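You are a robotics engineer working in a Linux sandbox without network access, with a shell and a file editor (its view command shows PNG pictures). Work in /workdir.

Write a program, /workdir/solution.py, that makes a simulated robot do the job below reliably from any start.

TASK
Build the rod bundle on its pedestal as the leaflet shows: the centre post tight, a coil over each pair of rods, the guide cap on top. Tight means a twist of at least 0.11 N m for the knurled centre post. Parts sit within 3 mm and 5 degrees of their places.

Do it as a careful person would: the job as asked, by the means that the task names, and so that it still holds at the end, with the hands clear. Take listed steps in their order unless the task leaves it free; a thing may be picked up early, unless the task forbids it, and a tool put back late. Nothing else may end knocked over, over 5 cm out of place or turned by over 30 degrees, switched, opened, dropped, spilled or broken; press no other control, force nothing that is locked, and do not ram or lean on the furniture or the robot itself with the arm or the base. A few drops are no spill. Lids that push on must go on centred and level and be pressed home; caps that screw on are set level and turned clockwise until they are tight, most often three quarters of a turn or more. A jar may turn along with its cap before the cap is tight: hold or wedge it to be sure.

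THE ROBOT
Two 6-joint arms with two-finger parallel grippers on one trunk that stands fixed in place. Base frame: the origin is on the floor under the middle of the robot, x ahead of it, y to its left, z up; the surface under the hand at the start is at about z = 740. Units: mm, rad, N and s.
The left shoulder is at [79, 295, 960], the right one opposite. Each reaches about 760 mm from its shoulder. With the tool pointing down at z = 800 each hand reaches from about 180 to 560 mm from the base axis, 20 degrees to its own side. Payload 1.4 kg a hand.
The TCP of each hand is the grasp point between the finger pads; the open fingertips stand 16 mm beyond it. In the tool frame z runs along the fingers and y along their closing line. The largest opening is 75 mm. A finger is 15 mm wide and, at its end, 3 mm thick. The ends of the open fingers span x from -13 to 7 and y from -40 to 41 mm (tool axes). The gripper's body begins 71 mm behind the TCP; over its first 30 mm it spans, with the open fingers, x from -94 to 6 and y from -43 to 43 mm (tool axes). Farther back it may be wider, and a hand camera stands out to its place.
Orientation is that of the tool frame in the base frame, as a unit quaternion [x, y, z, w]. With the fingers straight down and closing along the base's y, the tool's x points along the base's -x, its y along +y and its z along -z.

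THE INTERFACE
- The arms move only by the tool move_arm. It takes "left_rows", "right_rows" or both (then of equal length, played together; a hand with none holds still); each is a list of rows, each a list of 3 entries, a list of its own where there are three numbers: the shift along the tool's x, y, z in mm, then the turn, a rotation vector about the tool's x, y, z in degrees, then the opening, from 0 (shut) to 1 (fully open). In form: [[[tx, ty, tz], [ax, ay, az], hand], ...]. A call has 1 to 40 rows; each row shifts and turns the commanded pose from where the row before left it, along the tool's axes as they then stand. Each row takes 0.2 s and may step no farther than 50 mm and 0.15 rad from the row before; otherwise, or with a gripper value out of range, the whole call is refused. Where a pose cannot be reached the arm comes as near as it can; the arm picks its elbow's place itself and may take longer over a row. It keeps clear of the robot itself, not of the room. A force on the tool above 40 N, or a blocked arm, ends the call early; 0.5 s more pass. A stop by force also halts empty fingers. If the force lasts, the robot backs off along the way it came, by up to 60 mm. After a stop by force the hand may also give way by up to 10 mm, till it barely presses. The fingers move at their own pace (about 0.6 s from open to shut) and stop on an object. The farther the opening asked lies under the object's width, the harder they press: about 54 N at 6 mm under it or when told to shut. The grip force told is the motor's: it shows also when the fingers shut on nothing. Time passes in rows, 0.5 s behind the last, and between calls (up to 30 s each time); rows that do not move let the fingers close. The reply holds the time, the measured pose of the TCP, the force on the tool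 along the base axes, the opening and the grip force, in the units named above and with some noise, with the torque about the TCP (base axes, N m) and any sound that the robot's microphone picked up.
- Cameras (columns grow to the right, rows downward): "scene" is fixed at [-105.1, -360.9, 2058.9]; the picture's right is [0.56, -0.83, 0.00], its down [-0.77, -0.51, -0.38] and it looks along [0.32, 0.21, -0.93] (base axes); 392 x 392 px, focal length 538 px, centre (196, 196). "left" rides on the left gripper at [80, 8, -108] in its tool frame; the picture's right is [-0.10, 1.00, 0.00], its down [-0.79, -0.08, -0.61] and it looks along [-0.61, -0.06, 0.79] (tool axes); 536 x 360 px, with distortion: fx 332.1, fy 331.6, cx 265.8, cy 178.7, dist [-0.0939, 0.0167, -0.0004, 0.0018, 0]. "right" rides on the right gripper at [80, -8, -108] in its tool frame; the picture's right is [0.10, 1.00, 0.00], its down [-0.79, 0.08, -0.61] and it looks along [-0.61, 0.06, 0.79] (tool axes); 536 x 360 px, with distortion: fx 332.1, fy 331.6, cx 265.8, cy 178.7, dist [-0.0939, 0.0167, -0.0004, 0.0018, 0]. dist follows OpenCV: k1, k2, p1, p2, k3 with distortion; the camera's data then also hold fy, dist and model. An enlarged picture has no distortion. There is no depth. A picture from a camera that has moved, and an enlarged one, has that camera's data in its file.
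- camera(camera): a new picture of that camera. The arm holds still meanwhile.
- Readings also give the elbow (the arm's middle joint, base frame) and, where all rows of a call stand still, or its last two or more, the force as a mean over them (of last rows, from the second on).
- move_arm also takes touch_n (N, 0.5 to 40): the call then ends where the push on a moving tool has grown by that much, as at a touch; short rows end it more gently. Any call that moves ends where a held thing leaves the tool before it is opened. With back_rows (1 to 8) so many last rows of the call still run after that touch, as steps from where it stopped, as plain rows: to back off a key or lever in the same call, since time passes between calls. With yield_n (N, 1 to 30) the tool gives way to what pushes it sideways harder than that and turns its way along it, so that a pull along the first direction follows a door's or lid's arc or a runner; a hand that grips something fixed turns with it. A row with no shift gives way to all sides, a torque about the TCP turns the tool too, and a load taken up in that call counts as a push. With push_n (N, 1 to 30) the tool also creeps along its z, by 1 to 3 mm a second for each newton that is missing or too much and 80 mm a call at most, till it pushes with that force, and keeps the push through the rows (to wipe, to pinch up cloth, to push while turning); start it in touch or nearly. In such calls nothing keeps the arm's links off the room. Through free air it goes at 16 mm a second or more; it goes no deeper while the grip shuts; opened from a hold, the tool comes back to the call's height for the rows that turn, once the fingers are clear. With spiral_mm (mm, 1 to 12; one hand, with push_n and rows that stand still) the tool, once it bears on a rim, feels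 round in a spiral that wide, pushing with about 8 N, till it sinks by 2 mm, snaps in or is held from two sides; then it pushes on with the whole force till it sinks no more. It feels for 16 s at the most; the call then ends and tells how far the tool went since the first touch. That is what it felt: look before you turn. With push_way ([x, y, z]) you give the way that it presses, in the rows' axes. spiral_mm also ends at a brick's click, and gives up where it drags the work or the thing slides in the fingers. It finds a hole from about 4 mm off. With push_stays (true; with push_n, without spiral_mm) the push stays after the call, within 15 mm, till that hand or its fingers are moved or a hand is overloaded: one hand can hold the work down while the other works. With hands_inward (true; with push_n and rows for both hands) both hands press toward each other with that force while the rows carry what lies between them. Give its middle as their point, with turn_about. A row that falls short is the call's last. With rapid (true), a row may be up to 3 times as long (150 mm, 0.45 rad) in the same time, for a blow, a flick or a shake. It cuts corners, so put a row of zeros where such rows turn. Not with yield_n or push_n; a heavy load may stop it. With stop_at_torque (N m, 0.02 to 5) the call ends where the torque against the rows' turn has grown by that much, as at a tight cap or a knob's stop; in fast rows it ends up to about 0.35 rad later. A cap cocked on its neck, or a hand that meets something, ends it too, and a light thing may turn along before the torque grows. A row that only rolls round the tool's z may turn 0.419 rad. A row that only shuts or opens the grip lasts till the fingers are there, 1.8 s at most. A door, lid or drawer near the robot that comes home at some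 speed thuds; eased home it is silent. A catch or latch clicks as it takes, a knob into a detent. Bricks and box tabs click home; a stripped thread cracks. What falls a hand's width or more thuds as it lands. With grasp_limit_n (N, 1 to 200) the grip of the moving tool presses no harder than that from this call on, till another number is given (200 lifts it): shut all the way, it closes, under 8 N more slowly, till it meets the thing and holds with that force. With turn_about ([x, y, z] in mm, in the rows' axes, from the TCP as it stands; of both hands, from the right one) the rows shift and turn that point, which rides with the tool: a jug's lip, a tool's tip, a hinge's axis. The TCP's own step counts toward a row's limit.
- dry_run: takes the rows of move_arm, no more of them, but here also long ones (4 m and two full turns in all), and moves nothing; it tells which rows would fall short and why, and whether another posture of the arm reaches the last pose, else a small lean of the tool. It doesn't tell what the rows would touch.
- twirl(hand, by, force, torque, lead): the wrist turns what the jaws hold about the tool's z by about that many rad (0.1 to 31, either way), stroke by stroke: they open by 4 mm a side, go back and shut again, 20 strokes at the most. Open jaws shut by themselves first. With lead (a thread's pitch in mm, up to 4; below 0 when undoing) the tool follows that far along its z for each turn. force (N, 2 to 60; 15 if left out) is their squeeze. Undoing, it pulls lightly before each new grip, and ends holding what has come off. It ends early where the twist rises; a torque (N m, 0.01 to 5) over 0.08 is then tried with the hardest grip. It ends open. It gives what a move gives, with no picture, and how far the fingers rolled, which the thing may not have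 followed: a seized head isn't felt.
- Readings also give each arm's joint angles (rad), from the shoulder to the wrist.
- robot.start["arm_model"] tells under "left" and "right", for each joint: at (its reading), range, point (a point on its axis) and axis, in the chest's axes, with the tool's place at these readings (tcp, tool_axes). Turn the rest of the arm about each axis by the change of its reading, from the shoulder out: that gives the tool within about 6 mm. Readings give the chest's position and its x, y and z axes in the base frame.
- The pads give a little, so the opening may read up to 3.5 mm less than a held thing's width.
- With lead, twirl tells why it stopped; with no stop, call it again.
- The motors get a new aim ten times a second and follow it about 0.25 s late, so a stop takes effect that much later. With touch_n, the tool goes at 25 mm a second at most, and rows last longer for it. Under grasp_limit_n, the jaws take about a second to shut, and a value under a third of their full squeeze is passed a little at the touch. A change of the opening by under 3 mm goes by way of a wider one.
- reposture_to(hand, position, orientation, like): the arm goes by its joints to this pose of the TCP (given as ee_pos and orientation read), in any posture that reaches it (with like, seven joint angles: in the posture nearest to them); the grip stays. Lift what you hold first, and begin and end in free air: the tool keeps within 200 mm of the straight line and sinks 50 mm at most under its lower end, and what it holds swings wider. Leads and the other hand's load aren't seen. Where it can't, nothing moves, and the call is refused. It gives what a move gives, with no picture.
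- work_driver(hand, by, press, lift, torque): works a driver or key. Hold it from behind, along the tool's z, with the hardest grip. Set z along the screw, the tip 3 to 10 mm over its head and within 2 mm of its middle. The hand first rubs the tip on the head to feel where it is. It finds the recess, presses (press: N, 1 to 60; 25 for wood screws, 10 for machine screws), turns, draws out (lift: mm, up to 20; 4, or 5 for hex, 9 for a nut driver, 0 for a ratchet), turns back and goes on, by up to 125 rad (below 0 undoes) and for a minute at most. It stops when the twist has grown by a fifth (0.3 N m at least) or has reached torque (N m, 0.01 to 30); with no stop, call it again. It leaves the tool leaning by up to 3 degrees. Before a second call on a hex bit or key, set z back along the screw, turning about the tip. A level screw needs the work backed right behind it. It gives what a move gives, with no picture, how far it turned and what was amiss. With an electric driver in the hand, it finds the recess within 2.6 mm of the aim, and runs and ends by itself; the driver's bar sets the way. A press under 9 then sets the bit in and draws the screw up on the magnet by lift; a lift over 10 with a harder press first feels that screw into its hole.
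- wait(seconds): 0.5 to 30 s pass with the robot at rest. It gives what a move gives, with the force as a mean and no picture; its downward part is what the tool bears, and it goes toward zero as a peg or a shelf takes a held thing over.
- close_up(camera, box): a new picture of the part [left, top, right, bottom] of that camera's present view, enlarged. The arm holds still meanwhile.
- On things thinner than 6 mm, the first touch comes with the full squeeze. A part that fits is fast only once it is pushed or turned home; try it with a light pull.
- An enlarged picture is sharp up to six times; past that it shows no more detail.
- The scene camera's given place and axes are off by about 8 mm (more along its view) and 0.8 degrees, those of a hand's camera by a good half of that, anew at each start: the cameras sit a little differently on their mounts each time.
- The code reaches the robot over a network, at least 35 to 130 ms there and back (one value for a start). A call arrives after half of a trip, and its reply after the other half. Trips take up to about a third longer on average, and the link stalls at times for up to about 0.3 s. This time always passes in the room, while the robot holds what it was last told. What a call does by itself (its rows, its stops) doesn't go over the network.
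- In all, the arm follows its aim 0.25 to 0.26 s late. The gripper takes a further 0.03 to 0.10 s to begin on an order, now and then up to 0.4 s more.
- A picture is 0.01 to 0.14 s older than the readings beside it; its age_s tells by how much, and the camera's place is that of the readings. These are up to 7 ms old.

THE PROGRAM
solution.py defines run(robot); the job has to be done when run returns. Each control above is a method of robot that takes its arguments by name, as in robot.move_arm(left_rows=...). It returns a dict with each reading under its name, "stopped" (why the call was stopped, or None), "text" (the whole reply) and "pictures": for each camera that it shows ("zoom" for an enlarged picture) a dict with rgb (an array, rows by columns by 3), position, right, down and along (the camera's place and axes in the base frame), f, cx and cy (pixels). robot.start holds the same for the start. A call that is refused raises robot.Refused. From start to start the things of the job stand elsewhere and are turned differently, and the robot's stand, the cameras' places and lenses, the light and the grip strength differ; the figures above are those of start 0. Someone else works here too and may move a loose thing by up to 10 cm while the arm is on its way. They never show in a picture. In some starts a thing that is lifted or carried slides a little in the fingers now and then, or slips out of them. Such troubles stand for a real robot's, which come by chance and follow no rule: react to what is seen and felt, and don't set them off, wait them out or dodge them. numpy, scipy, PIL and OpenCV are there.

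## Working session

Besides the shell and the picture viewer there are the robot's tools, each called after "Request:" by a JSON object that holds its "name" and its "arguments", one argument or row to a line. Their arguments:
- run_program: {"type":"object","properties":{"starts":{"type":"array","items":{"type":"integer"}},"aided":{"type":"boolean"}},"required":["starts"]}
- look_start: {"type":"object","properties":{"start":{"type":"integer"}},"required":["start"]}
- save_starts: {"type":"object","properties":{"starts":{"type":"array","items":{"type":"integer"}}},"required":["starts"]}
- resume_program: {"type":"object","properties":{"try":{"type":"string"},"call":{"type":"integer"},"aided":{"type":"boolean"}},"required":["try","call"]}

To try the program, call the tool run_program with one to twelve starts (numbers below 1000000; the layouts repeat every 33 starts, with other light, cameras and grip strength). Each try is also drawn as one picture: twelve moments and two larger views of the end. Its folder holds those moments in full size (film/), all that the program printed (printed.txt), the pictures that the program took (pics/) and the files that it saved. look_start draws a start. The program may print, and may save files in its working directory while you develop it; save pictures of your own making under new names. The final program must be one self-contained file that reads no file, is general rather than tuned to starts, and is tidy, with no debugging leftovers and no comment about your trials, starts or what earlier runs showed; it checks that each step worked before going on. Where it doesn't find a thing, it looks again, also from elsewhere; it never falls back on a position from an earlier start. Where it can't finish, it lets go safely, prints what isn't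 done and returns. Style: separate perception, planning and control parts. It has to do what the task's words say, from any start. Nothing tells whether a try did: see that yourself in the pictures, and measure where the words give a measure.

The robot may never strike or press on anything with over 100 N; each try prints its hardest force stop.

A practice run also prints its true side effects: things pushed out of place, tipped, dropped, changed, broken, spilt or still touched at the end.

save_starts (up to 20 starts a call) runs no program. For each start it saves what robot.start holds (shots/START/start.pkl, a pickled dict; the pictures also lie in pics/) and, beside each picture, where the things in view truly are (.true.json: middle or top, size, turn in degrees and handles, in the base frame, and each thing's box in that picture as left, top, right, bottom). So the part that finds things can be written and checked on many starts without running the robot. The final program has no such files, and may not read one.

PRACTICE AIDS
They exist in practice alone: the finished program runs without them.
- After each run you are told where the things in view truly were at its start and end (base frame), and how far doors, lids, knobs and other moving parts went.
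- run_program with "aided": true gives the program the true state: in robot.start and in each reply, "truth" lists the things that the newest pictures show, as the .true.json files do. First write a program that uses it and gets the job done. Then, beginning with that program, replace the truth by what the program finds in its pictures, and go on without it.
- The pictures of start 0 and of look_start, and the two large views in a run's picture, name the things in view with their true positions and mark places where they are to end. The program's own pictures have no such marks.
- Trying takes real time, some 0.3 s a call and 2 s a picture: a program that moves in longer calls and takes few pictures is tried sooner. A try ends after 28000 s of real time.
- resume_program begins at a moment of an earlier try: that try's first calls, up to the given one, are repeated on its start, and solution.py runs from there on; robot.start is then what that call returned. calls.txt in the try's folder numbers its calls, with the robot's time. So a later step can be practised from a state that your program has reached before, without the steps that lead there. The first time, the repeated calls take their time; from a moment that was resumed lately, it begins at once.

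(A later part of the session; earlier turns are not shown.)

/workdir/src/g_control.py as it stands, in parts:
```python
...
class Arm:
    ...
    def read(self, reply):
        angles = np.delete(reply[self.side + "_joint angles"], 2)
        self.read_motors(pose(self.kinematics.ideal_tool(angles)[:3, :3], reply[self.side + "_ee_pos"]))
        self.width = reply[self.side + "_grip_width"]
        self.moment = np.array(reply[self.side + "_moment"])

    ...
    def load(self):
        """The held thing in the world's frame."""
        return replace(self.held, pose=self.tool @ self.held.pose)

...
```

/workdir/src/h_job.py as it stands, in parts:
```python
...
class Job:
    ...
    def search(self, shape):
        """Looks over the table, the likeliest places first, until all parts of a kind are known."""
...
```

```bash
cd /workdir && cat src/g_control.py src/c_robot.py
```

```text
# =====================================================================================
# Control
# =====================================================================================
class Stopped(Setback):
    """The robot ended a move early."""


class Arm:
    """One arm with its hand and camera.  Poses are the true ones, as far as the calibration knows them."""

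    FRICTION = np.array([0.15, 0.45, 0.2, 0.25, 0.2, 0.15]) * DEG  # how far each motor trails its command
    BACKLASH = np.array([0.15, 0.03, 0.0, 0.02, 0.06, 0.07]) * DEG  # how far each link trails its motor
    STIFFNESS = np.array([80, 80, 80, 10, 10, 10]) * 1000.0         # N mm per rad

    def __init__(self, robot, side):
        self.robot, self.side = robot, side
        self.kinematics = Kinematics(side)
        self.motors, self.slack, self.lead, self.brace = None, np.zeros(6), np.zeros(6), np.zeros(6)
        self.read(robot.start)
        self.wanted = self.goal = self.joints
        self.shunned = []  # postures in which the present step has had a setback
        self.first_view = View(robot.start["pictures"][side], None)
        self.given_mount = inverse(self.kinematics.ideal_tool(self.motors)) @ camera_pose(robot.start["pictures"][side])
        self.mount = self.given_mount
        self.gripper = Gripper(self.mount[:3, 3])
        self.opening = self.width
        self.palette = self.held = None
        self.gripped = 0.0  # the opening at which the held thing was taken
        self.bearing = 0.0  # the weight that hangs in the hand

    # ---- readings
    def read(self, reply):
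        angles = np.delete(reply[self.side + "_joint angles"], 2)
        self.read_motors(pose(self.kinematics.ideal_tool(angles)[:3, :3], reply[self.side + "_ee_pos"]))
        self.width = reply[self.side + "_grip_width"]
        self.moment = np.array(reply[self.side + "_moment"])

    def read_motors(self, reading):
        motors = self.kinematics.ideal_joints(reading)
        if self.motors is not None:
            self.slack = np.clip(self.slack + self.motors - motors, -self.BACKLASH, self.BACKLASH)
        self.motors = motors

    @property
    def joints(self):
        return self.motors + self.slack

    @property
    def tool(self):
        return self.kinematics.tool(self.joints)

    @property
    def load(self):
        """The held thing in the world's frame."""
        return replace(self.held, pose=self.tool @ self.held.pose)

    @property
    def holds(self):
        """Whether the fingers still have what they took."""
        return self.held is not None and self.width > 0.6 * self.gripped

    def reluctance(self, q):
        """The cost of going back to where things went wrong."""
        return sum(6 * np.exp(-(distance(q, old) / 0.35) ** 2) for old in self.shunned)

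    def raised(self, swing, yaw=0.0, pitch=15 * DEG, radius=260.0, height=290.0):
        """Joint angles for the hand high over the table; swing and yaw count toward the other arm."""
        kinematics = self.kinematics
        place = kinematics.base * (1, 1, 0) + (radius, 0, TABLE_Z + height)
        q = kinematics.ideal_joints(shift(place) @ hand_down(kinematics.sign * yaw, pitch))
        return q + np.eye(6)[0] * swing

    # ---- pictures
    def look(self, point=None, mm=None):
        """A picture of the whole view, or of so many mm around a point, with the hand masked out."""
        focal, size = self.first_view.focal, np.array(self.first_view.hidden.shape[::-1])
        box = np.r_[0, 0, size]
        if point is not None:
            local = apply(inverse(self.tool @ self.mount), point)
            flat = local[:2] / max(local[2], 1)
            centre = flat * (1 - 0.08 * min(flat @ flat, 1)) * focal + self.first_view.centre
            half = np.clip(mm * focal / max(local[2], 1) / size[1], 1 / 6, 1) * size / 2
            centre = np.clip(centre, half, size - half)
            box = np.r_[centre - half, centre + half]
        picture = self.robot.close_up(camera=self.side, box=[int(round(b)) for b in box])["pictures"]["zoom"]
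        self.read_motors(camera_pose(picture) @ inverse(self.given_mount))
        return self.reseat(View(picture, None), self.joints)

    def reseat(self, view, joints):
        """A view of this hand's camera, placed by the present calibration."""
        view, tool = copy(view), self.kinematics.tool(joints)
        view.camera, view.hidden = tool @ self.mount, 0 * view.hidden
        return view.without([apply(tool, piece) for piece in self.gripper.pieces(self.width)])

    # ---- moves
    def anchor(self):
        """Takes up what the arm is off its aim, so that the next move is reckoned from where it is."""
        self.wanted = self.joints

    def send(self, rows, may_stop=False, **options):
        for first in range(0, len(rows), 40):
            try:
                reply = self.robot.move_arm(**{self.side + "_rows": rows[first:first + 40]}, **options)
            except self.robot.Refused as refusal:
                raise Setback(f"a move was refused: {refusal}")
            self.read(reply)
            if reply["stopped"] or "short by" in reply["text"]:
                self.wanted, self.lead = self.joints, np.zeros(6)
                if may_stop:
                    return reply
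                raise Stopped(reply["stopped"] or "a pose was out of reach")
        return reply

    def sag(self, q):
        """How far the soft joints give under the weight in the hand."""
        if not self.bearing:
            return np.zeros(6)
        heights = apply(self.kinematics.ideal_tool(q + 1e-4 * np.eye(7, 6)), [self.held.middle])[:, 0, 2]
        return self.bearing * (heights[:6] - heights[6]) / 1e-4 / self.STIFFNESS

    def rows(self, path, rest=0, pace=1):
        """Rows for a path of joint angles.  Each joint is led by what friction, backlash and load hold it back."""
        commands = [self.wanted + self.lead + self.brace]
        for q in path:
            most = self.FRICTION + self.BACKLASH
            self.lead = np.clip(self.lead + 2 * (q - self.wanted), -most, most)
            self.wanted, self.brace = q, self.sag(q)
            command = q + self.lead + self.brace
            commands.extend(joint_line(self.kinematics, commands[-1], command, 48 * pace, 0.145 * pace))
        tools = self.kinematics.ideal_tool(np.array(commands + commands[-1:] * rest))
        return [[move[:3].tolist(), (move[3:] / DEG).tolist(), float(np.clip(self.opening / Gripper.FULL, 0, 1))]
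                for move in untwist(inverse(tools[:-1]) @ tools[1:])]

    def follow(self, path, rest=0, **options):
        return self.send(self.rows(path, rest, 3 if options.get("rapid") else 1), **options)

    def travel(self, scene, goal, opening=None):
        """Goes to joint angles by a free route.  The fingers may take another opening once they have room."""
        self.goal = goal
        self.anchor()
        height = height_to_clear(scene, self, self.width if opening is None else opening)
        if height:
            self.straight(rise(height) @ self.tool)
            self.anchor()
        self.opening = self.opening if opening is None else opening
        path = [self.wanted]
        for leg in plan_route(scene, self, goal):
            for q in leg[::-1][::2][::-1]:
                path.extend(joint_line(self.kinematics, path[-1], q, 44 if self.held is None else 36, 0.14))
            path.append(path[-1])
        try:
            self.follow(paced(scene, self, path))
            note("arrived", len(path) - 1, len(paced(scene, self, path)), self.tool[:3, 3] - self.kinematics.tool(goal)[:3, 3])
        except Stopped:
            reached = int(np.argmin(distance(path, self.joints)))
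            self.follow(path[max(reached - 4, 0):max(reached, 1)][::-1], may_stop=True)
            raise

    def straight(self, goal, step=10.0, **options):
        """Moves the tool in a straight line from where it was last sent."""
        return self.follow(tool_line(self.kinematics, self.kinematics.tool(self.wanted), goal, step), **options)

    def settle(self, goal, tolerance=1.0, point=(0, 0, 0), tries=4):
        """Corrects until a point of the tool's frame is so near its place at the goal."""
        for _ in range(tries):
            if distance(apply(self.tool, point), apply(goal, point)) < tolerance:
                return
            self.anchor()
            self.straight(goal, 4.0)

    def peck(self, aim):
        """Brings the held thing down from a little above a pose of the tool, and presses it down lightly."""
        depth, force = self.held.shape.peck
        start, above = self.kinematics.tool(self.wanted), rise(12.0) @ aim
        corners = [start, above, rise(-depth) @ aim]
        if start[2, 3] < above[2, 3] - 3:
            corners.insert(1, rise(above[2, 3] - start[2, 3]) @ start)
        self.bearing = self.held.shape.weight
        rows = self.rows(np.vstack([tool_line(self.kinematics, a, b, 4.1 if b is corners[-1] else 8.1)
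                                    for a, b in zip(corners, corners[1:])]))
        self.bearing -= force
        self.send(rows + self.rows([self.wanted]))

    def relax(self):
        """Stops pressing on, or bearing, what the hand touches."""
        self.bearing = 0.0
        self.follow([self.joints])

    def set_opening(self, opening, **options):
        self.opening = float(opening)
        self.follow([], rest=1, **options)


# =====================================================================================
# Model of the robot
# =====================================================================================
class Kinematics:
    """One arm: the ideal linkage that the readings follow, and the true one as calibrated."""

    SHOULDER, UPPER_ARM, FOREARM, WRIST, TCP = 20.0, 264.0, (-60.0, 0.0, 245.0), 74.0, (44.0, 0.0, 166.3)
    LOW = np.array([-2.58, -1.53, 0.36, -1.53, 0.04, -2.05])
    HIGH = np.array([3.01, 2.05, 3.05, 1.53, 3.10, 2.05])
    MASSES = ((1, 1.2, (0, 0, 132)), (2, 0.9, (-50, 0, 120)), (3, 0.45, (0, 0, 50)),
              (4, 0.35, (0, 0, 20)), (5, 0.7, (10, 0, 70)))
    # Expected size of the errors: joint offsets, sag per N m, place of the base, place of the tool.
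    ERROR_SIZE = np.r_[[2.5 * DEG] * 6, np.array([0.01, 0.15, 0.2, 0.6, 0.6, 0.6]) * DEG,
                       12, 4, 5, np.array([0.4, 1.2, 0.1]) * DEG, [1.5] * 3, [0.5 * DEG] * 3]

    def __init__(self, side):
        self.sign = 1.0 if side == "right" else -1.0
        self.base = np.array([60.0, -300.0 * self.sign, 960.0])
        self.errors = np.zeros(24)

    def links(self, q):
        """Frames of the six links and of the tool."""
        q = np.moveaxis(q, -1, 0)
        frames = [shift(self.base) @ turn("z", self.sign * q[0])]
        for offset, joint in (((self.SHOULDER, 0, 0), turn("y", q[1])),
                              ((0, 0, self.UPPER_ARM), turn("y", q[2])),
                              (self.FOREARM, turn("y", q[3])),
                              ((0, 0, self.WRIST), turn("x", self.sign * (q[4] - np.pi / 2))),
                              ((0, 0, 0), turn("z", self.sign * q[5])),
                              (self.TCP, np.eye(4))):
            frames.append(frames[-1] @ shift(offset) @ joint)
        return frames

    def ideal_tool(self, q):
        return self.links(q)[-1]

    def ideal_joints(self, T):
        """Joint angles for a pose of the ideal linkage; out of reach, the elbow comes out straight."""
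        wrist = T[..., :3, 3] - T[..., :3, :3] @ self.TCP - self.base
        swing = np.arctan2(wrist[..., 1], wrist[..., 0])
        R = turn("z", -swing) @ T
        pitch = (np.arctan2(R[..., 0, 2], R[..., 2, 2]) + 1) % (2 * np.pi) - 1
        lean = -np.arcsin(np.clip(R[..., 1, 2], -1, 1))
        roll = np.arctan2(R[..., 1, 0], R[..., 1, 1])
        x = np.hypot(wrist[..., 0], wrist[..., 1]) - self.SHOULDER - self.WRIST * np.sin(pitch)
        z = wrist[..., 2] - self.WRIST * np.cos(pitch)
        a, b = self.UPPER_ARM, np.linalg.norm(self.FOREARM)
        bend = np.arccos(np.clip((x * x + z * z - a * a - b * b) / (2 * a * b), -1, 1))
        shoulder = np.arctan2(x, z) - np.arctan2(b * np.sin(bend), a + b * np.cos(bend))
        elbow = bend + np.arctan2(-self.FOREARM[0], self.FOREARM[2])
        return np.stack([self.sign * swing, shoulder, elbow, pitch - shoulder - elbow,
                         np.pi / 2 + self.sign * lean, self.sign * roll], -1)

    def gravity_torque(self, q):
        frames, torque = self.links(q), np.zeros(np.shape(q))
        for link, mass, centre in self.MASSES:
            place = frames[link][..., :3, :] @ np.r_[centre, 1]
            for joint, axis, sign in ((1, 1, 1), (2, 1, 1), (3, 1, 1), (4, 0, self.sign), (5, 2, self.sign)):
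                if joint <= link:
                    moment = np.cross(place - frames[joint][..., :3, 3], -9.81e-3 * mass * UP)
                    torque[..., joint] += sign * (moment * frames[joint][..., :3, axis]).sum(-1)
        return torque

    def _ends(self):
        return turned_about(np.eye(4), twist(self.errors[12:18]), self.base), twist(self.errors[18:])

    def tool(self, q, torque=None):
        """Where the tool truly is at these readings."""
        torque = self.gravity_torque(q) if torque is None else torque
        base, tool = self._ends()
        return base @ self.ideal_tool(q + self.errors[:6] + self.errors[6:12] * torque) @ tool

    def joints(self, T):
        """The readings at which the tool truly is at T."""
        base, tool = self._ends()
        q = self.ideal_joints(inverse(base) @ T @ inverse(tool)) - self.errors[:6]
        return q - self.errors[6:12] * self.gravity_torque(q)

    def margin(self, q):
        """How far the joints are from their limits and the elbow from being straight."""
        stretched = q[..., 2] + self.errors[2] - self.LOW[2]
        return np.minimum(np.minimum(q - self.LOW, self.HIGH - q).min(-1), stretched)


class Gripper:
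    """The hand in the tool's frame: convex pieces for what it hides, spheres for what it may touch."""

    FULL = 75.0
    # Cuts through a finger: z, least x, greatest x, thickness.
    CUTS = np.array([(16, -3.7, 7, 2.85), (0, -17.8, 7.5, 5.35), (-12, -34, 7.5, 7.4), (-22, -51, 7.5, 11.5),
                     (-35, -94, 7.5, 16.5), (-58, -94, 7.5, 22)])

    def __init__(self, camera_place):
        finger = []
        for z in np.r_[16:-23:-3.8, -29:-59:-7]:
            low, high, thick = (np.interp(-z, -self.CUTS[:, 0], self.CUTS[:, k]) for k in (1, 2, 3))
            radius = min(thick / 2, 5.5)
            along = np.linspace(low + radius, high - radius, int((high - low) / max(3.5, 1.5 * radius)) + 1)
            finger += [(x, y, z, radius) for x in along for y in {radius, thick - radius}]
        self.finger = np.array(finger)
        body = [(x, y, z, 14) for x in np.linspace(-82, -5, 6) for y in np.linspace(-36, 36, 6) for z in (-72, -88)]
        body += [(-44, 0, z, 33) for z in (-105, -130, -155)]
        body += [(*(camera_place + (4, 0, -6)), 23)]
        body += [(*p, 12) for p in np.linspace(camera_place + (0, 0, -12), (-10, 0, -110), 7)]
        self.body = np.array(body)

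    def spheres(self, opening):
        finger = self.finger + (0, opening / 2, 0, 0)
        return np.vstack([finger, finger * (1, -1, 1, 1), self.body])

    def pieces(self, opening):
        pieces = [np.array([(x, y, z) for x in (-95, 8) for y in (-50, 50) for z in (-56, -95)])]
        for side in (1, -1):
            for cuts in zip(self.CUTS, self.CUTS[1:]):
                pieces.append(np.array([(x, side * (opening / 2 + y), z) for z, low, high, thick in cuts
                                        for x in (low, high) for y in (0, thick)]))
        return pieces


def arm_spheres(kinematics, q):
    """Spheres around the forearm and the wrist, for each row of joint angles."""
    frames = kinematics.links(q)
    along = [(2, (-60, 0, z), 40) for z in (0, 60, 120, 180, 245)] + [(3, (0, 0, 35), 42), (4, (0, 0, 0), 42)]
    centres = np.stack([frames[link][..., :3, :] @ np.r_[p, 1] for link, p, _ in along], -2)
    radii = np.broadcast_to([[r] for *_, r in along], centres.shape[:-1] + (1,))
    return np.concatenate([centres, radii], -1)
```

```bash
cd /workdir && cat src/b_shapes.py
```

```text
# =====================================================================================
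# Models of the things
# =====================================================================================
# An edge sample is a row of nine numbers: the point, the outward normal of the plane through the
# edge and the eye, and the way the colour changes outward (zero where any change will do).
ANY, BRIGHTER = np.zeros(3), np.ones(3) / 3
LESS_RED, LESS_BLUE, LESS_CREAM = np.array([(-0.7, 0.7, 0), (0.6, 0.6, -0.75), (-0.5, 0.2, 0.25)])


def edge_samples(P, tangent, outward, eye, change):
    normal = unit(np.cross(tangent, P - eye))
    normal *= np.where((normal * outward).sum(-1) < 0, -1, 1)[:, None]
    return np.c_[P, normal, np.tile(change, (len(P), 1))]


def circle(radius, centre, count):
    a = (np.arange(count) + 0.5) * 2 * np.pi / count
    return np.c_[np.cos(a), np.sin(a), 0 * a] * radius + centre


def ring_edge(radius, centre, count, eye, change=ANY, outward=None):
    radial = circle(1, (0, 0, 0), count)
    return edge_samples(radial * radius + centre, np.cross(UP, radial),
                        radial if outward is None else outward, eye, change)


def line_edge(a, b, outward, count, eye, change=ANY):
    return edge_samples(np.linspace(a, b, count + 2)[1:-1], np.subtract(b, a), np.array(outward), eye, change)


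def flank_edges(cone, eye, count, change=ANY, centre=(0, 0, 0)):
    """The two outlines of a cone (r0, z0, r1, z1) along z."""
    r0, z0, r1, z1 = cone
    x, y, z = eye - centre
    cosine = (r0 + (r1 - r0) / (z1 - z0) * (z - z0)) / (np.hypot(x, y) + 1e-9)
    edges = [np.zeros((0, 9))]
    for side in (1, -1) if abs(cosine) < 0.95 else ():
        a = np.arctan2(y, x) + side * np.arccos(cosine)
        out = np.array([np.cos(a), np.sin(a), 0])
        edges.append(line_edge(out * r0 + UP * z0 + centre, out * r1 + UP * z1 + centre, out, count, eye, change))
    return np.vstack(edges)


def box_edges(centre, half, eye, count, change):
    """The outline of a box."""
    edges = []
    for along, (u, v) in enumerate(((1, 2), (0, 2), (0, 1))):
        for a, b in ((1, 1), (1, -1), (-1, 1), (-1, -1)):
            out = a * np.eye(3)[u] + b * np.eye(3)[v]
            middle, reach = centre + out * half, np.eye(3)[along] * half
            if ((eye - middle)[u] * a > 0) != ((eye - middle)[v] * b > 0):
                edges.append(line_edge(middle - reach, middle + reach, out, count, eye, change))
    return np.vstack(edges)


def joined_distance(*outside):
    """Signed distance to the common part of solids whose faces meet squarely."""
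    return np.sqrt(sum(np.maximum(gap, 0) ** 2 for gap in outside)) + np.minimum(np.maximum.reduce(outside), 0)


def box_distance(P, centre, half):
    return joined_distance(*np.moveaxis(abs(P - centre) - half, -1, 0))


def box_corners(centre, half):
    return np.stack(grid(*[(-1, 1)] * 3), -1) * half + centre


def resting(yaws, tilts=(0,), headings=(0,)):
    yaw, tilt, heading = grid(yaws, tilts, headings)
    return turn("z", heading * DEG) @ turn("y", tilt * DEG) @ turn("z", yaw * DEG)


def all_ways(yaws=(0,), steepest=180, step=15):
    """Postures with the axis in every direction, about evenly apart."""
    counts = {tilt: 1 + int(360 / step * np.sin(tilt * DEG)) for tilt in range(0, steepest + 1, step)}
    return np.vstack([resting(yaws, (tilt,), np.arange(count) * 360 / count) for tilt, count in counts.items()])


# The holes for the rods, pair by pair, and the middles of the pairs.
PAIR_RADIUS, PAIR_HALF = 28.37, 9.77
QUARTERS = turn("z", np.arange(4) * np.pi / 2)
HOLES = apply(QUARTERS, [(PAIR_RADIUS, -PAIR_HALF, 0), (PAIR_RADIUS, PAIR_HALF, 0)]).reshape(8, 3)


PAD = np.array([1.0, 0.0, 8.0])   # the middle of the finger pads in the tool's frame
TIP = np.array([1.6, 0.0, 14.0])  # the same for the ends of the fingers


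@dataclass(frozen=True)
class Grip:
    """A way to hold a thing: the pads at a height on its axis, the hand at any of these angles to it."""

    height: float
    width: float
    cost: float = 0.0
    spins: range = range(0, 360, 15)
    pitches: range = range(-30, 91, 10)
    depth: float = 8.0  # how far the fingertips reach past the axis
    lying: float = 0.0  # degrees by which all this is turned about the thing's x

    def frames(self):
        """Poses of the tool in the thing's frame."""
        spin, pitch = grid(self.spins, self.pitches)
        return (turn("x", self.lying * DEG) @ rise(self.height) @ hand_down(spin * DEG, pitch * DEG)
                @ shift((-PAD[0], 0, self.depth - 16)))


class Shape:
    """A kind of thing in its own frame.  By default it is a stack of cones along z."""

    name = colour = ""
    count = 1
    cones = rims = ()
    postures = resting((0,))      # how it is mostly found
    upsets = np.zeros((0, 4, 4))  # how else it may come to rest on the table
    any_postures = all_ways()
    spins = (0,)                  # turns about z that the outline doesn't tell apart
    blur = 0.05                   # how far its edges may lie from the model's
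    weight = 0.0                  # in N
    peck = (4.0, 3.0)             # how deep and how hard it is tried against its seat, in mm and N
    grips = ()
    alike = resting((0,))         # turns that leave it the same
    foot = np.zeros(3)            # the middle of its underside
    play = (0.3, 0.3)             # how far it may be off its seat, in mm and degrees along each axis
    limits = None                 # for a loose fit, the shift and the turn past which it is pushed into place

    def __init__(self):
        self.all_postures = np.vstack([self.postures, self.upsets])
        self.pieces = self.convex_pieces()
        self.corners = np.vstack(self.pieces)
        self.middle = (self.corners.min(0) + self.corners.max(0)) / 2
        self.size = 2 * distance(self.corners, self.middle).max()

    def convex_pieces(self):
        return [np.vstack([circle(r0, UP * z0, 24), circle(r1, UP * z1, 24)]) for r0, z0, r1, z1 in self.cones]

    def standing(self, posture, floor):
        """The pose in this posture that has its middle over the origin and its lowest point at floor."""
        T = posture @ shift(-self.middle)
        return rise(floor - apply(T, self.corners)[:, 2].min()) @ T

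    def spheres(self, T):
        """Small spheres over the surface, for the thing at pose T."""
        points = np.vstack([circle(np.interp(z, (z0, z1), (r0, r1)), UP * z, int(4 + r0 / 1.5))
                            for r0, z0, r1, z1 in self.cones for z in np.linspace(z0, z1, int(2 + (z1 - z0) / 9))])
        return np.c_[apply(T, points), np.full(len(points), 0.5)]

    def distance(self, P):
        r, z = np.sqrt(P[..., 0] ** 2 + P[..., 1] ** 2), P[..., 2]
        return np.min([joined_distance(r - (r0 if r0 == r1 else np.interp(z, (z0, z1), (r0, r1))),
                                       np.maximum(z0 - z, z - z1))
                       for r0, z0, r1, z1 in self.cones], axis=0)

    def edges(self, eye):
        edges = [ring_edge(r, UP * z, int(16 + 1.5 * r), eye) for r, z in self.rims]
        edges += [flank_edges(cone, eye, int((cone[3] - cone[1]) / 3)) for cone in self.cones]
        return np.vstack(edges)


class Pedestal(Shape):
    """Origin in the middle of the plate's top."""

    name, colour = "pedestal", "cream"
    RADIUS, PLATE, HEIGHT, STEM = 81.4, 8.0, 32.0, 62.0
    SOCKET, SOCKET_HEIGHT, BORE, SCREW, SCREW_AT = 24.05, 10.0, 15.45, 3.9, 55.9
    cones = ((RADIUS, -PLATE, RADIUS, 0),)
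    spins = range(-45, 45, 15)

    def convex_pieces(self):
        return super().convex_pieces() + [circle(self.STEM, -UP * self.HEIGHT, 12)]

    def socket(self):
        return UP * self.SOCKET_HEIGHT / 2, np.array([self.SOCKET, self.SOCKET, self.SOCKET_HEIGHT / 2])

    def distance(self, P):
        stem = joined_distance(np.hypot(P[..., 0], P[..., 1]) - self.STEM, P[..., 2])
        socket = np.maximum(box_distance(P, *self.socket()), self.BORE - abs(P[..., :2]).max(-1))
        return np.min([super().distance(P), stem, socket], axis=0)

    def edges(self, eye):
        top = ring_edge(self.RADIUS, (0, 0, 0), 100, eye)
        under = ring_edge(self.RADIUS, -UP * self.PLATE, 100, eye)
        facing = (top[:, :3] * (eye - top[:, :3])).sum(1) > 0
        edges = [top[~facing], under[facing], box_edges(*self.socket(), eye, 10, BRIGHTER)]
        for Q in QUARTERS:
            edges.append(ring_edge(self.SCREW, Q[:3, 0] * self.SCREW_AT, 12, eye, BRIGHTER))
            edges.append(line_edge(*apply(Q, [(self.BORE, -self.BORE, 0), (self.BORE, self.BORE, 0)]),
                                   -Q[:3, 0], 6, eye, BRIGHTER))
        return np.vstack(edges)


class Rack(Shape):
    """The block that the rods stand in; origin in the middle of its top."""

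    name, colour = "rack", "cream"
    HALF = np.array([42.0, 78.0, 9.0])
    TOP, DEPTH = TABLE_Z + 26, 16.0
    PLACES = np.stack(grid((-22.0, 22.0), (-57.0, -19.0, 19.0, 57.0), (0.0,)), -1)

    def border(self, gap):
        """Points along the sides of the top, so far outside them."""
        x, y = self.HALF[:2] + gap
        return np.vstack([np.stack(grid((-x, x), np.linspace(-66, 66, 7), (0,)), -1),
                          np.stack(grid(np.linspace(-33, 33, 5), (-y, y), (0,)), -1)])

    def convex_pieces(self):
        return [box_corners(-UP * self.HALF, self.HALF)]

    def distance(self, P):
        depth = (self.TOP - TABLE_Z) / 2
        return box_distance(P, -UP * depth, np.r_[self.HALF[:2], depth])

    def edges(self, eye):
        return box_edges(-UP * self.HALF, self.HALF, eye, 16, LESS_CREAM)


class Leaflet(Shape):
    """The leaning sheet with the room under it; origin in the middle of its lower edge."""

    name, colour = "leaflet", "white"
    WIDTH, LENGTH, FOOT, SLOPE = 420.0, 308.0, 175.0, unit((0.5, 0, 0.866))

    def sheet(self, across, up):
        return np.outer(across, (0, 1, 0)) + np.outer(up, self.SLOPE)

    def convex_pieces(self):
        sheet = self.sheet(*grid((-self.WIDTH / 2, self.WIDTH / 2), (0, self.LENGTH)))
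        return [sheet, box_corners((self.FOOT / 2, 0, 2), np.array([self.FOOT / 2, self.WIDTH / 2, 2]))]

    def distance(self, P):
        return joined_distance(P @ np.cross(self.SLOPE, (0, 1, 0)), abs(P[..., 1]) - self.WIDTH / 2,
                               P[..., 2] - self.LENGTH * self.SLOPE[2], P[..., 0] - 200)


class Collar(Shape):
    """Origin in the middle of the disc's top.  The square foot counts as round."""

    name, colour = "collar", "white"
    DISC, FOOT, HUB, STUD, HOLE, DEPTH = 24.0, 9.0, 20.0, 32.0, 5.0, 20.0
    cones = ((14, -DISC - FOOT, 14, -DISC), (44, -DISC, 44, 0), (12, 0, 12, HUB), (4, HUB, 4, STUD))
    rims = ((44, 0), (44, -DISC), (12, HUB), (3, STUD))
    postures = np.vstack([resting((0,)), resting((0,), (15,), range(0, 360, 60))])
    upsets = resting((0,), (90, 144), range(0, 360, 20))
    spins = range(-45, 45, 9)
    weight, play = 4.5, ((0.4, 0.4, 0.3), (0.2, 0.2, 2))
    grips, alike, foot = (Grip(13, 24),), QUARTERS, -UP * (DISC + FOOT)

    def edges(self, eye):
        return np.vstack([super().edges(eye)] + [ring_edge(self.HOLE, c, 12, eye, BRIGHTER) for c in HOLES])


class Cap(Shape):
    """Origin in the middle of the disc's top."""

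    name, colour = "cap", "black"
    DISC, HOLE = 8.0, 5.0
    cones = ((39, -DISC, 39, 0), (7, 0, 7, 9.5), (12, 9.5, 12, 24.5), (12, 24.5, 10.5, 26))
    rims = ((39, 0), (39, -DISC), (12, 9.5), (10.5, 26))
    postures = np.vstack([resting((0,)), resting((0,), (10,), range(0, 360, 90))])
    upsets = resting((0,), (137, 180), range(0, 360, 20))
    spins = range(-45, 45, 9)
    weight, play, limits = 1.0, ((1.8, 1.8, 0.5), (1, 1, 2)), (1.9, 4.5 * DEG)
    grips, alike, foot = (Grip(16, 24),), QUARTERS, -UP * DISC

    def edges(self, eye):
        return np.vstack([super().edges(eye)] + [ring_edge(self.HOLE, c, 12, eye) for c in HOLES])


class Post(Shape):
    """Origin in the middle of the underside."""

    name, colour = "post", "brass"
    LENGTH, THREAD, LEAD = 64.0, 5.0, 1.25
    LOOSE = 38.0  # an opening at which the fingers swing freely round it
    cones = ((11, 0, 11, 26), (11, 26, 5, 30), (5, 30, 5, 61), (8, 61, 8, LENGTH))
    rims = ((11, 0), (11, 26), (8, 61), (8, LENGTH - 0.7))
    postures = np.vstack([resting((0,)), resting((0,), (60, 94), range(0, 360, 15))])
    weight, play = 1.0, ((0.4, 0.4, 1.5), 0.5)
    grips, alike = (Grip(17, 22), Grip(14, 22, 1, depth=5), Grip(45, 10, 3)), resting(range(0, 360, 15))


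class Rod(Shape):
    """Origin in the middle of the lower end; the blue nose is at the top."""

    name, colour, count = "rod", "blue", 8
    RADIUS, LENGTH, NOSE, TAPER, TIP = 3.7, 120.0, 100.0, 113.0, 1.5
    BLUE = 109.0  # the middle of the nose
    cones = ((RADIUS, 0, RADIUS, TAPER), (RADIUS, TAPER, TIP, LENGTH))
    blur = 0.15
    weight, play = 0.5, (0.4, (1.2, 1.2, 0.1))
    grips = tuple(Grip(height, 7.4, cost, pitches=range(-20, 91, 10))
                  for height, cost in ((100, 0), (82, 0.3), (64, 0.6)))
    # A rod on the table is taken with the very corners of the fingertips.
    grips += tuple(Grip(height, 7.4, 2, (0 if pitch > 0 else 180,), (pitch,),
                        (1.3 - (4.7 if pitch % 180 < 90 else 6) * abs(np.cos(pitch * DEG))) / abs(np.sin(pitch * DEG)))
                   for height in (15, 40, 64, 82, 100)
                   for pitch in (-116, -103, -90, -80, -70, -60, -50, 64, 72, 80, 90, 103, 116, 130))
    alike = resting(range(0, 360, 15))

    def edges(self, eye):
        count = 4 + int(60 * min(angle_between(-eye, UP * self.NOSE - eye), 0.5))
        return np.vstack([flank_edges((self.RADIUS, 0, self.RADIUS, self.NOSE), eye, count),
                          flank_edges((self.RADIUS, self.NOSE, self.RADIUS, self.TAPER), eye, 5, LESS_BLUE),
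                          flank_edges((self.RADIUS, self.TAPER, self.TIP, self.LENGTH), eye, 4, LESS_BLUE),
                          ring_edge(self.TIP, UP * self.LENGTH, 12, eye, LESS_BLUE, UP),
                          ring_edge(self.RADIUS, UP * self.NOSE, 20, eye, LESS_BLUE, -UP),
                          ring_edge(self.RADIUS, (0, 0, 0), 24, eye)])


class Coil(Shape):
    """A flat tube along z, wide along y; origin in its middle."""

    name, colour, count = "coil", "copper", 4
    OUTER, INNER, HALF, ROUNDING, TAPE = 9.75, 6.0, 17.0, 1.8, 2.0
    postures = np.vstack([resting(range(0, 180, 12)), resting((0,), (90,), range(0, 180, 12))])
    upsets = resting((45, 90, 135), (90,), range(0, 180, 15))
    any_postures = all_ways(range(0, 180, 20), 90)
    blur, peck = 0.2, (7.0, 1.0)
    grips = tuple(Grip(height, width, cost, spins, range(-180, 180, 10), depth)
                  for width, spins in ((39, range(0, 360, 180)), (19.5, range(90, 360, 180)))
                  for height, depth, cost in ((7, 8, 0), (0, 5, 1), (-7, 8, 1)))
    grips += tuple(Grip(height, 2 * 17, 2, (0, 180), range(-180, 180, 15), 5, 90) for height in (-8, 0, 8))
    weight, play, limits = 0.5, ((1.5, 1.5, 0.5), (0.7, 0.7, 5)), (2.35, 2.9 * DEG)
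    alike, foot = resting((0, 180), (0, 180)), -UP * HALF

    def outline(self, radius, z):
        ring = circle(radius, UP * z, 24)
        return ring + np.outer(np.sign(ring[:, 1]), (0, PAIR_HALF, 0))

    def convex_pieces(self):
        return [np.vstack([self.outline(self.OUTER, z) for z in (-self.HALF, self.HALF)])]

    def spheres(self, T):
        points = np.vstack([self.outline(self.OUTER, z)[::2] for z in np.linspace(-self.HALF, self.HALF, 4)])
        return np.c_[apply(T, points), np.full(len(points), 0.5)]

    def distance(self, P):
        r = np.hypot(P[..., 0], np.maximum(abs(P[..., 1]) - PAIR_HALF, 0))
        solid = joined_distance(r - self.OUTER + self.ROUNDING, abs(P[..., 2]) - self.HALF + self.ROUNDING)
        return np.maximum(solid - self.ROUNDING, self.INNER - r)

    def rounded_rim(self, side, eye):
        """The outline of the rim at one end, where it is one."""
        radius, z, edges = self.OUTER - self.ROUNDING, side * (self.HALF - self.ROUNDING), []
        for way in (1, -1):
            end = ring_edge(radius, (0, way * PAIR_HALF, z), 28, eye, LESS_RED)
            flat = line_edge((way * radius, -PAIR_HALF, z), (way * radius, PAIR_HALF, z), (way, 0, 0), 8, eye, LESS_RED)
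            edges += [end[way * end[:, 1] > PAIR_HALF], flat[abs(flat[:, 1]) > self.TAPE]]
        edges = np.vstack(edges)
        edges[:, :3] += self.ROUNDING * edges[:, 3:6]
        return edges[side * edges[:, 5] > 0]

    def edges(self, eye):
        edges, x = [], np.sign(eye[0]) * self.OUTER
        straight = self.HALF - self.ROUNDING
        for side in (1, -1):
            flanks = flank_edges((self.OUTER, -straight, self.OUTER, straight), eye, 10, LESS_RED,
                                 (0, side * PAIR_HALF, 0))
            edges += [self.rounded_rim(side, eye), flanks[side * flanks[:, 1] > PAIR_HALF]]
            if abs(unit(eye - (x, 0, 0))[0]) > 0.3:
                edges.append(line_edge((x, side * self.TAPE, -straight), (x, side * self.TAPE, straight),
                                       (0, -side, 0), 8, eye, LESS_RED))
        return np.vstack(edges)


class Fingertips(Shape):
    """The outlines of the two finger ends as the hand's own camera sees them, in the tool's frame."""

    def __init__(self, opening):
        self.opening = opening
        super().__init__()

    def convex_pieces(self):
        return [box_corners(UP * 8, (6, self.opening / 2, 8))]

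    def distance(self, P):
        return np.ones(P.shape[:-1])

    def edges(self, eye):
        (z0, back0, front0, thick0), (z1, back1, front1, thick1) = Gripper.CUTS[:2]
        edges = []
        for side in (1, -1):
            pad = side * self.opening / 2
            tip = (front0, pad + side * thick0, z0)
            x0, x1 = (back0, back1) if side * (pad - eye[1]) > 0 else (front0, front1)
            edges += [line_edge((front0, pad, z0), tip, UP, 4, eye, BRIGHTER),
                      line_edge(tip, (front1, pad + side * thick1, z1), (0, side, 0), 10, eye, BRIGHTER),
                      line_edge((x0, pad, z0), (x1, pad, z1), (0, -side, 0), 10, eye, BRIGHTER)]
        return np.vstack(edges)


PEDESTAL, RACK, LEAFLET = Pedestal(), Rack(), Leaflet()
COLLAR, POST, ROD, COIL, CAP = Collar(), Post(), Rod(), Coil(), Cap()


@dataclass(eq=False)
class Thing:
    """One thing with its pose, the covariance of a twist of that pose, and how well it matched a picture."""

    shape: Shape
    pose: np.ndarray
    cov: np.ndarray = None
    score: float = 0.0       # the share of its edges that were found
    found: int = 0           # their number
    fitted: bool = False     # it is in its place for good
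    inspected: bool = False  # it has been seen from close by

    @property
    def middle(self):
        return apply(self.pose, self.shape.middle)

    @property
    def tilt(self):
        return angle_between(self.pose[:3, 2], UP)

    @property
    def top(self):
        return apply(self.pose, UP * self.shape.corners[:, 2].max())

    def pieces(self):
        return [apply(self.pose, piece) for piece in self.shape.pieces]

    def distance(self, P):
        return self.shape.distance(apply(inverse(self.pose), P))
```

```bash
cd /workdir && cat > dev/q20.py <<'EOF'
import re,sys,glob
for f in sys.argv[1:]:
    L=open(f+'/printed.txt').read().split('\n'); cur=None; out=[]
    for l in L:
        if 'grasp:' in l:
            m=re.search(r'grasp: (\w+) cost ([\d.]+) w \S+ pitch (\S+) h (\S+) (\w+)',l)
            cur=dict(s=m[1][0],c=m[2],p=m[3],h=m[4],n=m[5],k='',cl='') if m else None
            if cur and cur['n']=='rod': out.append(cur)
        elif cur and 'closed:' in l: cur['cl']=l.split('closed:')[1][:22]
        elif cur and 'foot: None' in l: cur['k']+='n'
        elif cur and 'foot:' in l: cur['k']+='F'
        elif cur and 'sink:' in l: cur['k']+='|'
    print(f)
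    for o in out: print('   ',o['s'],o['c'],o['p'],o['h'],o['cl'],o['k'])
EOF
python dev/q20.py runs/030_start84 runs/030_start91 runs/030_start71 runs/032_start42 runs/033_start49 runs/033_start54 runs/033_start63; ls runs; cat dev/lib.py; cat dev/hooks.py
```

```text
runs/030_start84
    l 5.6 20 82  3.17 6.80 [ 2.  -0.   F|
    l 5.2 20 82  1.79 6.60 [ 2.2  0.9  F|
    l 8.1 30 82  1.10 6.70 [-0.9  1.   FF|
    l 7.6 20 100  2.59 7.00 [ 1.7  1.8  FFFFFFFFF|
    l 4.9 20 100  2.07 6.30 [-0.1 -0.9  n|
    l 4.9 20 100  3.02 6.80 [ 1.9 -0.2  F|
    l 6.0 20 100  2.10 6.70 [-1.   0.7  F|
    l 5.9 20 100  2.94 6.70 [-0.1  2.   F|
runs/030_start91
    r 8.9 40 64  7.42 6.80 [7.3 0.1 2. FFF|
    r 9.5 40 64  2.79 6.40 [0.6 0.6 0. F|
    l 14.4 50 64  1.89 6.60 [-1.   0.2  F|
    r 10.4 50 64  1.89 6.40 [ 1.6 -0.   F|
    l 9.1 40 64  0.87 6.80 [ 0.4 -0.9  F|
    l 9.0 40 64  0.97 6.60 [-0.3 -0.3  F|
    r 11.1 50 64  2.04 6.30 [ 0.   1.5  F|
    l 15.4 40 100  3.31 6.50 [ 2.7 -1.5  nn|
runs/030_start71
runs/032_start42
    l 8.2 30 82  1.40 6.40 [ 0.9 -1.   FF|
    l 6.8 30 82  0.91 6.80 [ 0.7 -0.5  FF|
    l 9.0 40 64  1.22 6.70 [ 1.1 -0.5  F|
    l 8.2 30 82  1.15 6.50 [ 0.9 -0.8  FFF|
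    l 4.9 20 100  1.98 7.00 [ 0.  -1.5  FF|
    l 4.5 20 100  0.77 6.70 [-0.2  0.1  F|
    l 5.6 20 100  0.82 6.70 [-0.6 -0.2  FFF|
    l 6.3 20 100  2.08 6.60 [ 0.2 -1.4  F|
runs/033_start49
    l 7.7 20 82  6.60 [ 0.6 -0.5  1.1  F|
    l 5.0 20 100  6.40 [ 0.9 -0.2  1.9  F|
    l 7.5 20 100  6.70 [ 0.5  1.   1.9  F|
    l 5.5 20 100  6.50 [-0.  -0.3  0.7  F|
    l 4.8 20 100  6.80 [-0.7 -0.4  0.1  F|F|
    l 4.6 20 100  6.30 [ 2.1  0.3  1.   F|
    l 5.6 20 100  6.60 [ 1.3  0.   1.3  F|
    l 6.0 20 100  6.60 [ 2.2  0.5  1.   F|
runs/033_start54
    r 7.1 30 82  6.40 [-1.6 -0.6  2.5  F|
    r 8.5 40 64  6.70 [ 0.5 -0.6  0.1  F|
    l 10.9 50 64  6.50 [ 0.2  0.1  2.1  F|
    l 10.1 40 64  6.30 [ 0.2 -0.3  1.4  FF|
    l 7.0 30 82  6.40 [-1.4  1.2 -0.3  F|
    l 6.8 30 82  6.50 [-0.1 -0.2  2.2  F|
    l 8.9 30 82  6.40 [ 1.2  0.6  1.5  FF|
    l 12.1 30 100  6.70 [ 0.5  0.5  0.5  F|
runs/033_start63
    r 5.8 20 82  6.40 [ 1.   0.2  2.1  FFF|
    r 9.8 30 82  6.30 [ 2.4  0.5  3.2  nn|
    r 8.3 30 82  6.80 [ 2.9  0.4  0.8  F|
    l 13.4 50 64  6.60 [-0.8 -0.6  0.1  FF|
    r 7.4 30 82  5.50 [-5.6 -0.7 -4.2  nnnn|
    r 8.8 40 64  6.50 [-0.7  1.6 -0.4  F|
    l 12.2 50 64  6.10 [-0.5 -0.9  0.8  F|
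    r 14.4 40 100  6.70 [ 5.  -1.1  1.5  nnnnnnnnnnnnnnnnnnnnnnnnnnnnnn|
002_start1
004_start1
005_start1
006_start0
006_start12
006_start4
007_start17
008_start12
009_start12
009_start3
010_start17
010_start29
011_start29
012_start29
013_start29
014_start29
015_start29
016_start29
017_start29
018_start29
019_start29
020_start29
021_start29
022_start29
023_start29
024_start29
025_start0
026_start18
026_start25
027_start51
027_start58
028_start38
029_start66
030_start71
030_start84
030_start91
031_start71
032_start42
033_start49
033_start54
033_start63
import glob,pickle,sys,time,os,json
for _f in sorted(glob.glob('/workdir/src/*.py')): exec(compile(open(_f).read(),_f,'exec'))
np.set_printoptions(precision=2,suppress=True,linewidth=220)
def draw(v,th,sc=1.5,gam=.7,im=None):
    if im is None:
        im=cv2.resize((255*(np.clip(v.image,0,255)/255.)**gam).astype('uint8'),None,fx=sc,fy=sc,interpolation=cv2.INTER_CUBIC)
        cs,_=cv2.findContours(cv2.resize(v.hidden,None,fx=sc,fy=sc,interpolation=cv2.INTER_NEAREST),cv2.RETR_LIST,cv2.CHAIN_APPROX_NONE); cv2.drawContours(im,cs,-1,(90,90,255),1)
    if th is None: return im
    E=visible_edges(v,th.shape,th.pose)
    if len(E)==0: return im
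    q,n,w=match_edges(v,th.pose,E,3); p=v.project(apply(th.pose,E[:,:3])); e=((q-p)*n).sum(1)
    for p,e,w in zip(p,e,w): cv2.circle(im,tuple(int(x) for x in (p+.5)*sc),1,(0,255,0) if abs(e)<1.2 and w>.3 else (255,0,0),-1)
    return im
def label(im,t,at=(4,14)): cv2.putText(im,t,at,cv2.FONT_HERSHEY_SIMPLEX,.45,(255,255,0),1); return im
def sheet(ims,cols,out='v/a.png'):
    h=max(i.shape[0] for i in ims);w=max(i.shape[1] for i in ims); W=np.zeros((h*((len(ims)+cols-1)//cols),w*cols,3),'uint8')
    for j,i in enumerate(ims): W[j//cols*h:j//cols*h+i.shape[0],j%cols*w:j%cols*w+i.shape[1]]=i
    cv2.imwrite(out,W[:,:,::-1])
def learn(make,p,data,rounds=4,fixed=(),sig=1.):
    """make(p,D)->shape; data: dicts v,th(prior). shared dimensions"""
    names=list(p)
    for rnd in range(rounds):
        H=np.diag([1e9 if n in fixed else sig**-2 for n in names]);b=np.zeros(len(p))
        for D in data:
            v=D['v']; M=make(p,D); th=fit_edges(v,Thing(M,D['th'].pose,D['cov'])); D['th']=th; T=th.pose; c=apply(inverse(T),v.eye)
            E0=M.edges(c); Ev=visible_edges(v,M,T)
            if len(Ev)<12: continue
            vis=(abs(E0[:,None,:3]-Ev[None,:,:3]).sum(2)<1e-9).any(1)
            q,n,w=match_edges(v,T,E0[vis],5 if rnd<rounds-2 else 3)
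            res=lambda T,E:((q-v.project(apply(T,E[vis][:,:3])))*n).sum(1)
            e=res(T,E0); Es=[make({**p,k:p[k]+1e-4},D).edges(c) for k in names]
            if any(len(E)!=len(E0) for E in Es): continue
            Jp=np.array([(res(T,E)-e)/1e-4 for E in Es]).T; Jt=np.array([(res(T@twist(1e-5*x),E0)-e)/1e-5 for x in np.eye(6)]).T
            W=np.sqrt(w/(1+(e/(3 if rnd<rounds-2 else 1.2))**2)**2); Jp*=W[:,None];Jt*=W[:,None];e=e*W
            K=np.linalg.solve(Jt.T@Jt+np.linalg.inv(D['cov']),Jt.T@Jp); H+=Jp.T@Jp-Jp.T@Jt@K; b-=Jp.T@e-K.T@(Jt.T@e)
        p={k:p[k]+x for k,x in zip(names,np.linalg.solve(H,b))}
    print({k:round(float(x),2) for k,x in p.items()},'score',np.mean([D['th'].score for D in data]).round(3)); return p
def sub(cls):
    def make(p,D=None):
        s=cls.__new__(cls); s.__dict__.update(p); s.__init__(); return s
    return make
def reading_pose(r,side): return pose(Rotation.from_quat(r[side+'_orientation']).as_matrix(),r[side+'_ee_pos'])
exec(open('/workdir/dev/hooks.py').read())

# ---------------- development only
import pickle, time, traceback, sys, io, zlib, base64
np.set_printoptions(precision=2,suppress=True,linewidth=200)
class Tap:
    def __init__(s,robot): s.robot=robot; s.Refused=robot.Refused; s.start=robot.start; s.n=0; s.log=[]; s.truth={}; s.t=0; s.see(robot.start)
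    def see(s,r):
        s.t=r.get('t',s.t)
        if 'truth' in r: s.last_truth=r['truth']
    def __getattr__(s,name):
        if name.startswith('_') or name in('last_truth',): raise AttributeError(name)
        def call(**kw):
            s.n+=1; t=time.time(); r=getattr(s.robot,name)(**kw); s.see(r); SPENT[name]=SPENT.get(name,0)+round(time.time()-t,2)
            r['real']=time.time()-t; s.log.append((name,kw,r))
            if r.get('stopped') or 'short' in r.get('text','') or (name!='close_up' and set(kw)-{'left_rows','right_rows'} and VERBOSE): print(f'   [{s.n}] {name}',{k:v for k,v in kw.items() if 'rows' not in k},'STOP:',r.get('stopped'),'|',' / '.join(l for l in r['text'].split('\n') if not l.startswith(('left_','right_','chest','t:')))[:400])
            return r
        return call
VERBOSE=False; SPENT={}
NOTES=[]
class _P(pickle.Pickler):
    def persistent_id(s,o):
        if isinstance(o,Tap): return 'robot'
        for n in('PEDESTAL','RACK','LEAFLET','COLLAR','POST','ROD','COIL','CAP'):
            if o is globals()[n]: return n
        if isinstance(o,type) and globals().get(o.__name__) is o and o.__module__==Job.__module__: return o.__name__
    def reducer_override(s,o):
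        if not isinstance(o,type) and type(o).__module__==Job.__module__ and hasattr(o,'__dict__') and not callable(o):
            d=o.__dict__
            if isinstance(o,View): d=dict(d,image=d['image'].astype(np.float16))
            return (object.__new__,(type(o),),d)
        return NotImplemented
def dumps(o):
    f=io.BytesIO(); _P(f).dump(o); return f.getvalue()
def loads(b,robot=None):
    class U(pickle.Unpickler):
        def persistent_load(s,p): return robot if p=='robot' else globals()[p]
    return U(io.BytesIO(b)).load()
def _fix(s,d):
    s.__dict__.update(d); s.image=s.image.astype(np.float32)
View.__setstate__=_fix
View.__copy__=lambda s:(lambda o:(o.__dict__.update(s.__dict__),o)[1])(object.__new__(View))
def save(name,o): open(name,'wb').write(dumps(o))
_MEM=[None]
_read=Arm.read
def _reading(s,r): _read(s,r); s.force=np.array(r[s.side+'_wrist_force'])
Arm.read=_reading
def remember(x=None):
    if x is not None: _MEM[0]=x
    return _MEM[0]
def note(tag,*a):
    if tag=='before': return
    out=[]
    for x in a:
        if isinstance(x,View): NOTES.append((tag,ROBOT.n,x,next((y for y in a if isinstance(y,Thing)),None),[y for y in a if isinstance(y,tuple)]))
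        elif isinstance(x,tuple): pass
        elif isinstance(x,Thing): out.append(f'{x.shape.name} {x.middle.round(1)} tilt {x.tilt/DEG:.1f} sc {x.score:.2f}/{x.found}')
        elif isinstance(x,Grasp):
            z=x.frame[:3,2]; out.append(f'{x.arm.side} cost {x.cost:.1f} w {x.width:.0f}/{x.opening:.0f} pitch {np.arctan2(np.hypot(z[0],z[1]),-z[2])/DEG*(1 if x.frame[2,0]<=0 else -1):.0f} h {apply(x.frame,PAD)[2]:.0f}')
        elif isinstance(x,np.ndarray) and x.shape==(6,): out.append(str(np.r_[x[:3],x[3:]/DEG].round(1)))
        elif isinstance(x,np.ndarray): out.append(str(x.round(1)))
        elif isinstance(x,float): out.append(f'{x:.2f}')
        else: out.append(str(x))
    print(f'[{ROBOT.n} {ROBOT.t:.0f}s] {tag}:',' '.join(out))
def finish(robot,t0):
    save('notes.pkl',NOTES); pickle.dump((robot.start,[(n,k,{a:b for a,b in r.items() if a!='pictures'}) for n,k,r in robot.log]),open('log.pkl','wb'))
    print('real',round(time.time()-t0),'sim',robot.t,'calls',robot.n,{k:round(v) for k,v in SPENT.items()})
def begin(robot,resume=None):
    global ROBOT
    ROBOT=robot=Tap(robot)
    if resume:
        robot.n,job=loads(open(resume,'rb').read(),robot)
        return robot,job
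    return robot,Job(robot)
def checkpoint(job): save(f'job_{ROBOT.n}.pkl',(ROBOT.n,job)); print('checkpoint',ROBOT.n)
def rest(job,shapes=None):
    for shape in shapes or (COLLAR,POST,ROD,COIL,CAP):
        if shape not in job.seats: job.seats[shape]=plan_seats(job.scene,job.arms,shape)
        for seat in job.seats[shape]:
            if seat.part is None:
                job.persist(job.screw_on if shape is POST else job.fit,seat); checkpoint(job)
    job.persist(job.look_over)
    job.persist(job.leave)
    print('BUILT')
def inject(drops):
    """drops: {(shape name, number of the carry): share of the way}"""
    travel,take,count,todo=Arm.travel,Job.take,{},[]
    def taking(job,grasp,part):
        take(job,grasp,part); k=count[part.shape.name]=count.get(part.shape.name,0)+1
        todo[:]=[drops[part.shape.name,k]] if (part.shape.name,k) in drops else []
    def dropping(arm,scene,goal,opening=None):
        if todo and arm.held is not None:
            f=todo.pop()
            T=arm.kinematics.tool(arm.joints+(goal-arm.joints)*f); top=max(T[2,3],arm.tool[2,3],arm.kinematics.tool(goal)[2,3]+(25 if 0.4<f<1 else 0))
            if f>0: travel(arm,scene,arm.kinematics.joints(rise(top-T[2,3])@T))
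            arm.set_opening(arm.width+8); arm.set_opening(0); note('DROPPED',f,arm.load)
            raise Stopped('dropped on purpose')
        travel(arm,scene,goal,opening)
    Arm.travel,Job.take=dropping,taking
```

```bash
cd /workdir && ls -lt dev | head -40; python - <<'EOF'
import pickle
start,log=pickle.load(open('runs/033_start63/log.pkl','rb'))
r=log[335][2]
T=r['truth']; print(type(T)); 
for t in T[:3]: print(t)
EOF
```

```text
total 108420
-rw-r--r-- 1 agent agent      694 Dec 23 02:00 q20.py
-rw-r--r-- 1 agent agent     5367 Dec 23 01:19 hooks.py
-rw-r--r-- 1 agent agent     8350 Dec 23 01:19 e46.py
-rw-r--r-- 1 agent agent     1948 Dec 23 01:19 e45.py
-rw-r--r-- 1 agent agent     1144 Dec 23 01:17 q13.py
-rw-r--r-- 1 agent agent     1711 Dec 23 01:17 e44.py
-rw-r--r-- 1 agent agent     3385 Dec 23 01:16 e43.py
-rw-r--r-- 1 agent agent      991 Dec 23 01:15 e42.py
-rw-r--r-- 1 agent agent      775 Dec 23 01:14 q12.py
-rw-r--r-- 1 agent agent      722 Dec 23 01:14 q11.py
-rw-r--r-- 1 agent agent      796 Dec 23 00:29 q10.py
-rw-r--r-- 1 agent agent      375 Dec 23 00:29 m7.py
-rw-r--r-- 1 agent agent     3252 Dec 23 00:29 e41.py
-rw-r--r-- 1 agent agent      842 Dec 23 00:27 q9.py
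-rw-r--r-- 1 agent agent      789 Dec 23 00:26 q8.py
-rw-r--r-- 1 agent agent      380 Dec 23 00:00 m6.py
-rw-r--r-- 1 agent agent     1756 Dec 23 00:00 e40.py
-rw-r--r-- 1 agent agent     7311 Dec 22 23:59 e39.py
-rw-r--r-- 1 agent agent      944 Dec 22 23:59 q7.py
-rw-r--r-- 1 agent agent     1162 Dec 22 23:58 q6.py
-rw-r--r-- 1 agent agent     1510 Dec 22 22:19 q5.py
-rw-r--r-- 1 agent agent    12256 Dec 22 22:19 e38.py
-rw-r--r-- 1 agent agent     2870 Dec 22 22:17 q3.py
-rw-r--r-- 1 agent agent      821 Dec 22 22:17 q4.py
-rw-r--r-- 1 agent agent     2392 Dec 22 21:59 e37.py
-rw-r--r-- 1 agent agent     4234 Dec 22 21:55 e36.py
-rw-r--r-- 1 agent agent      927 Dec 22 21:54 q2.py
-rw-r--r-- 1 agent agent     1110 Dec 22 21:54 e35.py
-rw-r--r-- 1 agent agent 40271431 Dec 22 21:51 pecks.pkl
-rw-r--r-- 1 agent agent     1305 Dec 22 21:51 q1.py
-rw-r--r-- 1 agent agent     1196 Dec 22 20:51 m5.py
-rw-r--r-- 1 agent agent      520 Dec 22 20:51 e34.py
-rw-r--r-- 1 agent agent     1118 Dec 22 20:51 p9.py
-rw-r--r-- 1 agent agent     2095 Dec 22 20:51 e33.py
-rw-r--r-- 1 agent agent      734 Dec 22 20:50 p11.py
-rw-r--r-- 1 agent agent      407 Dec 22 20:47 p10.py
-rw-r--r-- 1 agent agent    22977 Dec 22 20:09 e32.py
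-rw-r--r-- 1 agent agent     2118 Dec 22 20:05 e31.py
-rw-r--r-- 1 agent agent      900 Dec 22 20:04 p8.py
<class 'list'>
{'name': 'rod collar', 'centre': [480.0, -160.0, 805.0], 'size': [88.0, 88.0, 65.0], 'yaw': 180.0, 'tilt': 0, 'foot_top_z': [773.0, 838.0]}
{'name': 'blue-tipped rod', 'centre': [508.0, -150.0, 846.0], 'size': [8.0, 8.0, 120.0], 'yaw': -100.0, 'tilt': 0, 'foot_top_z': [786.0, 906.0]}
{'name': 'blue-tipped rod', 'centre': [476.0, -228.0, 776.0], 'size': [8.0, 8.0, 120.0], 'yaw': -139.0, 'tilt': 90, 'foot_top_z': [770.0, 781.0]}
```

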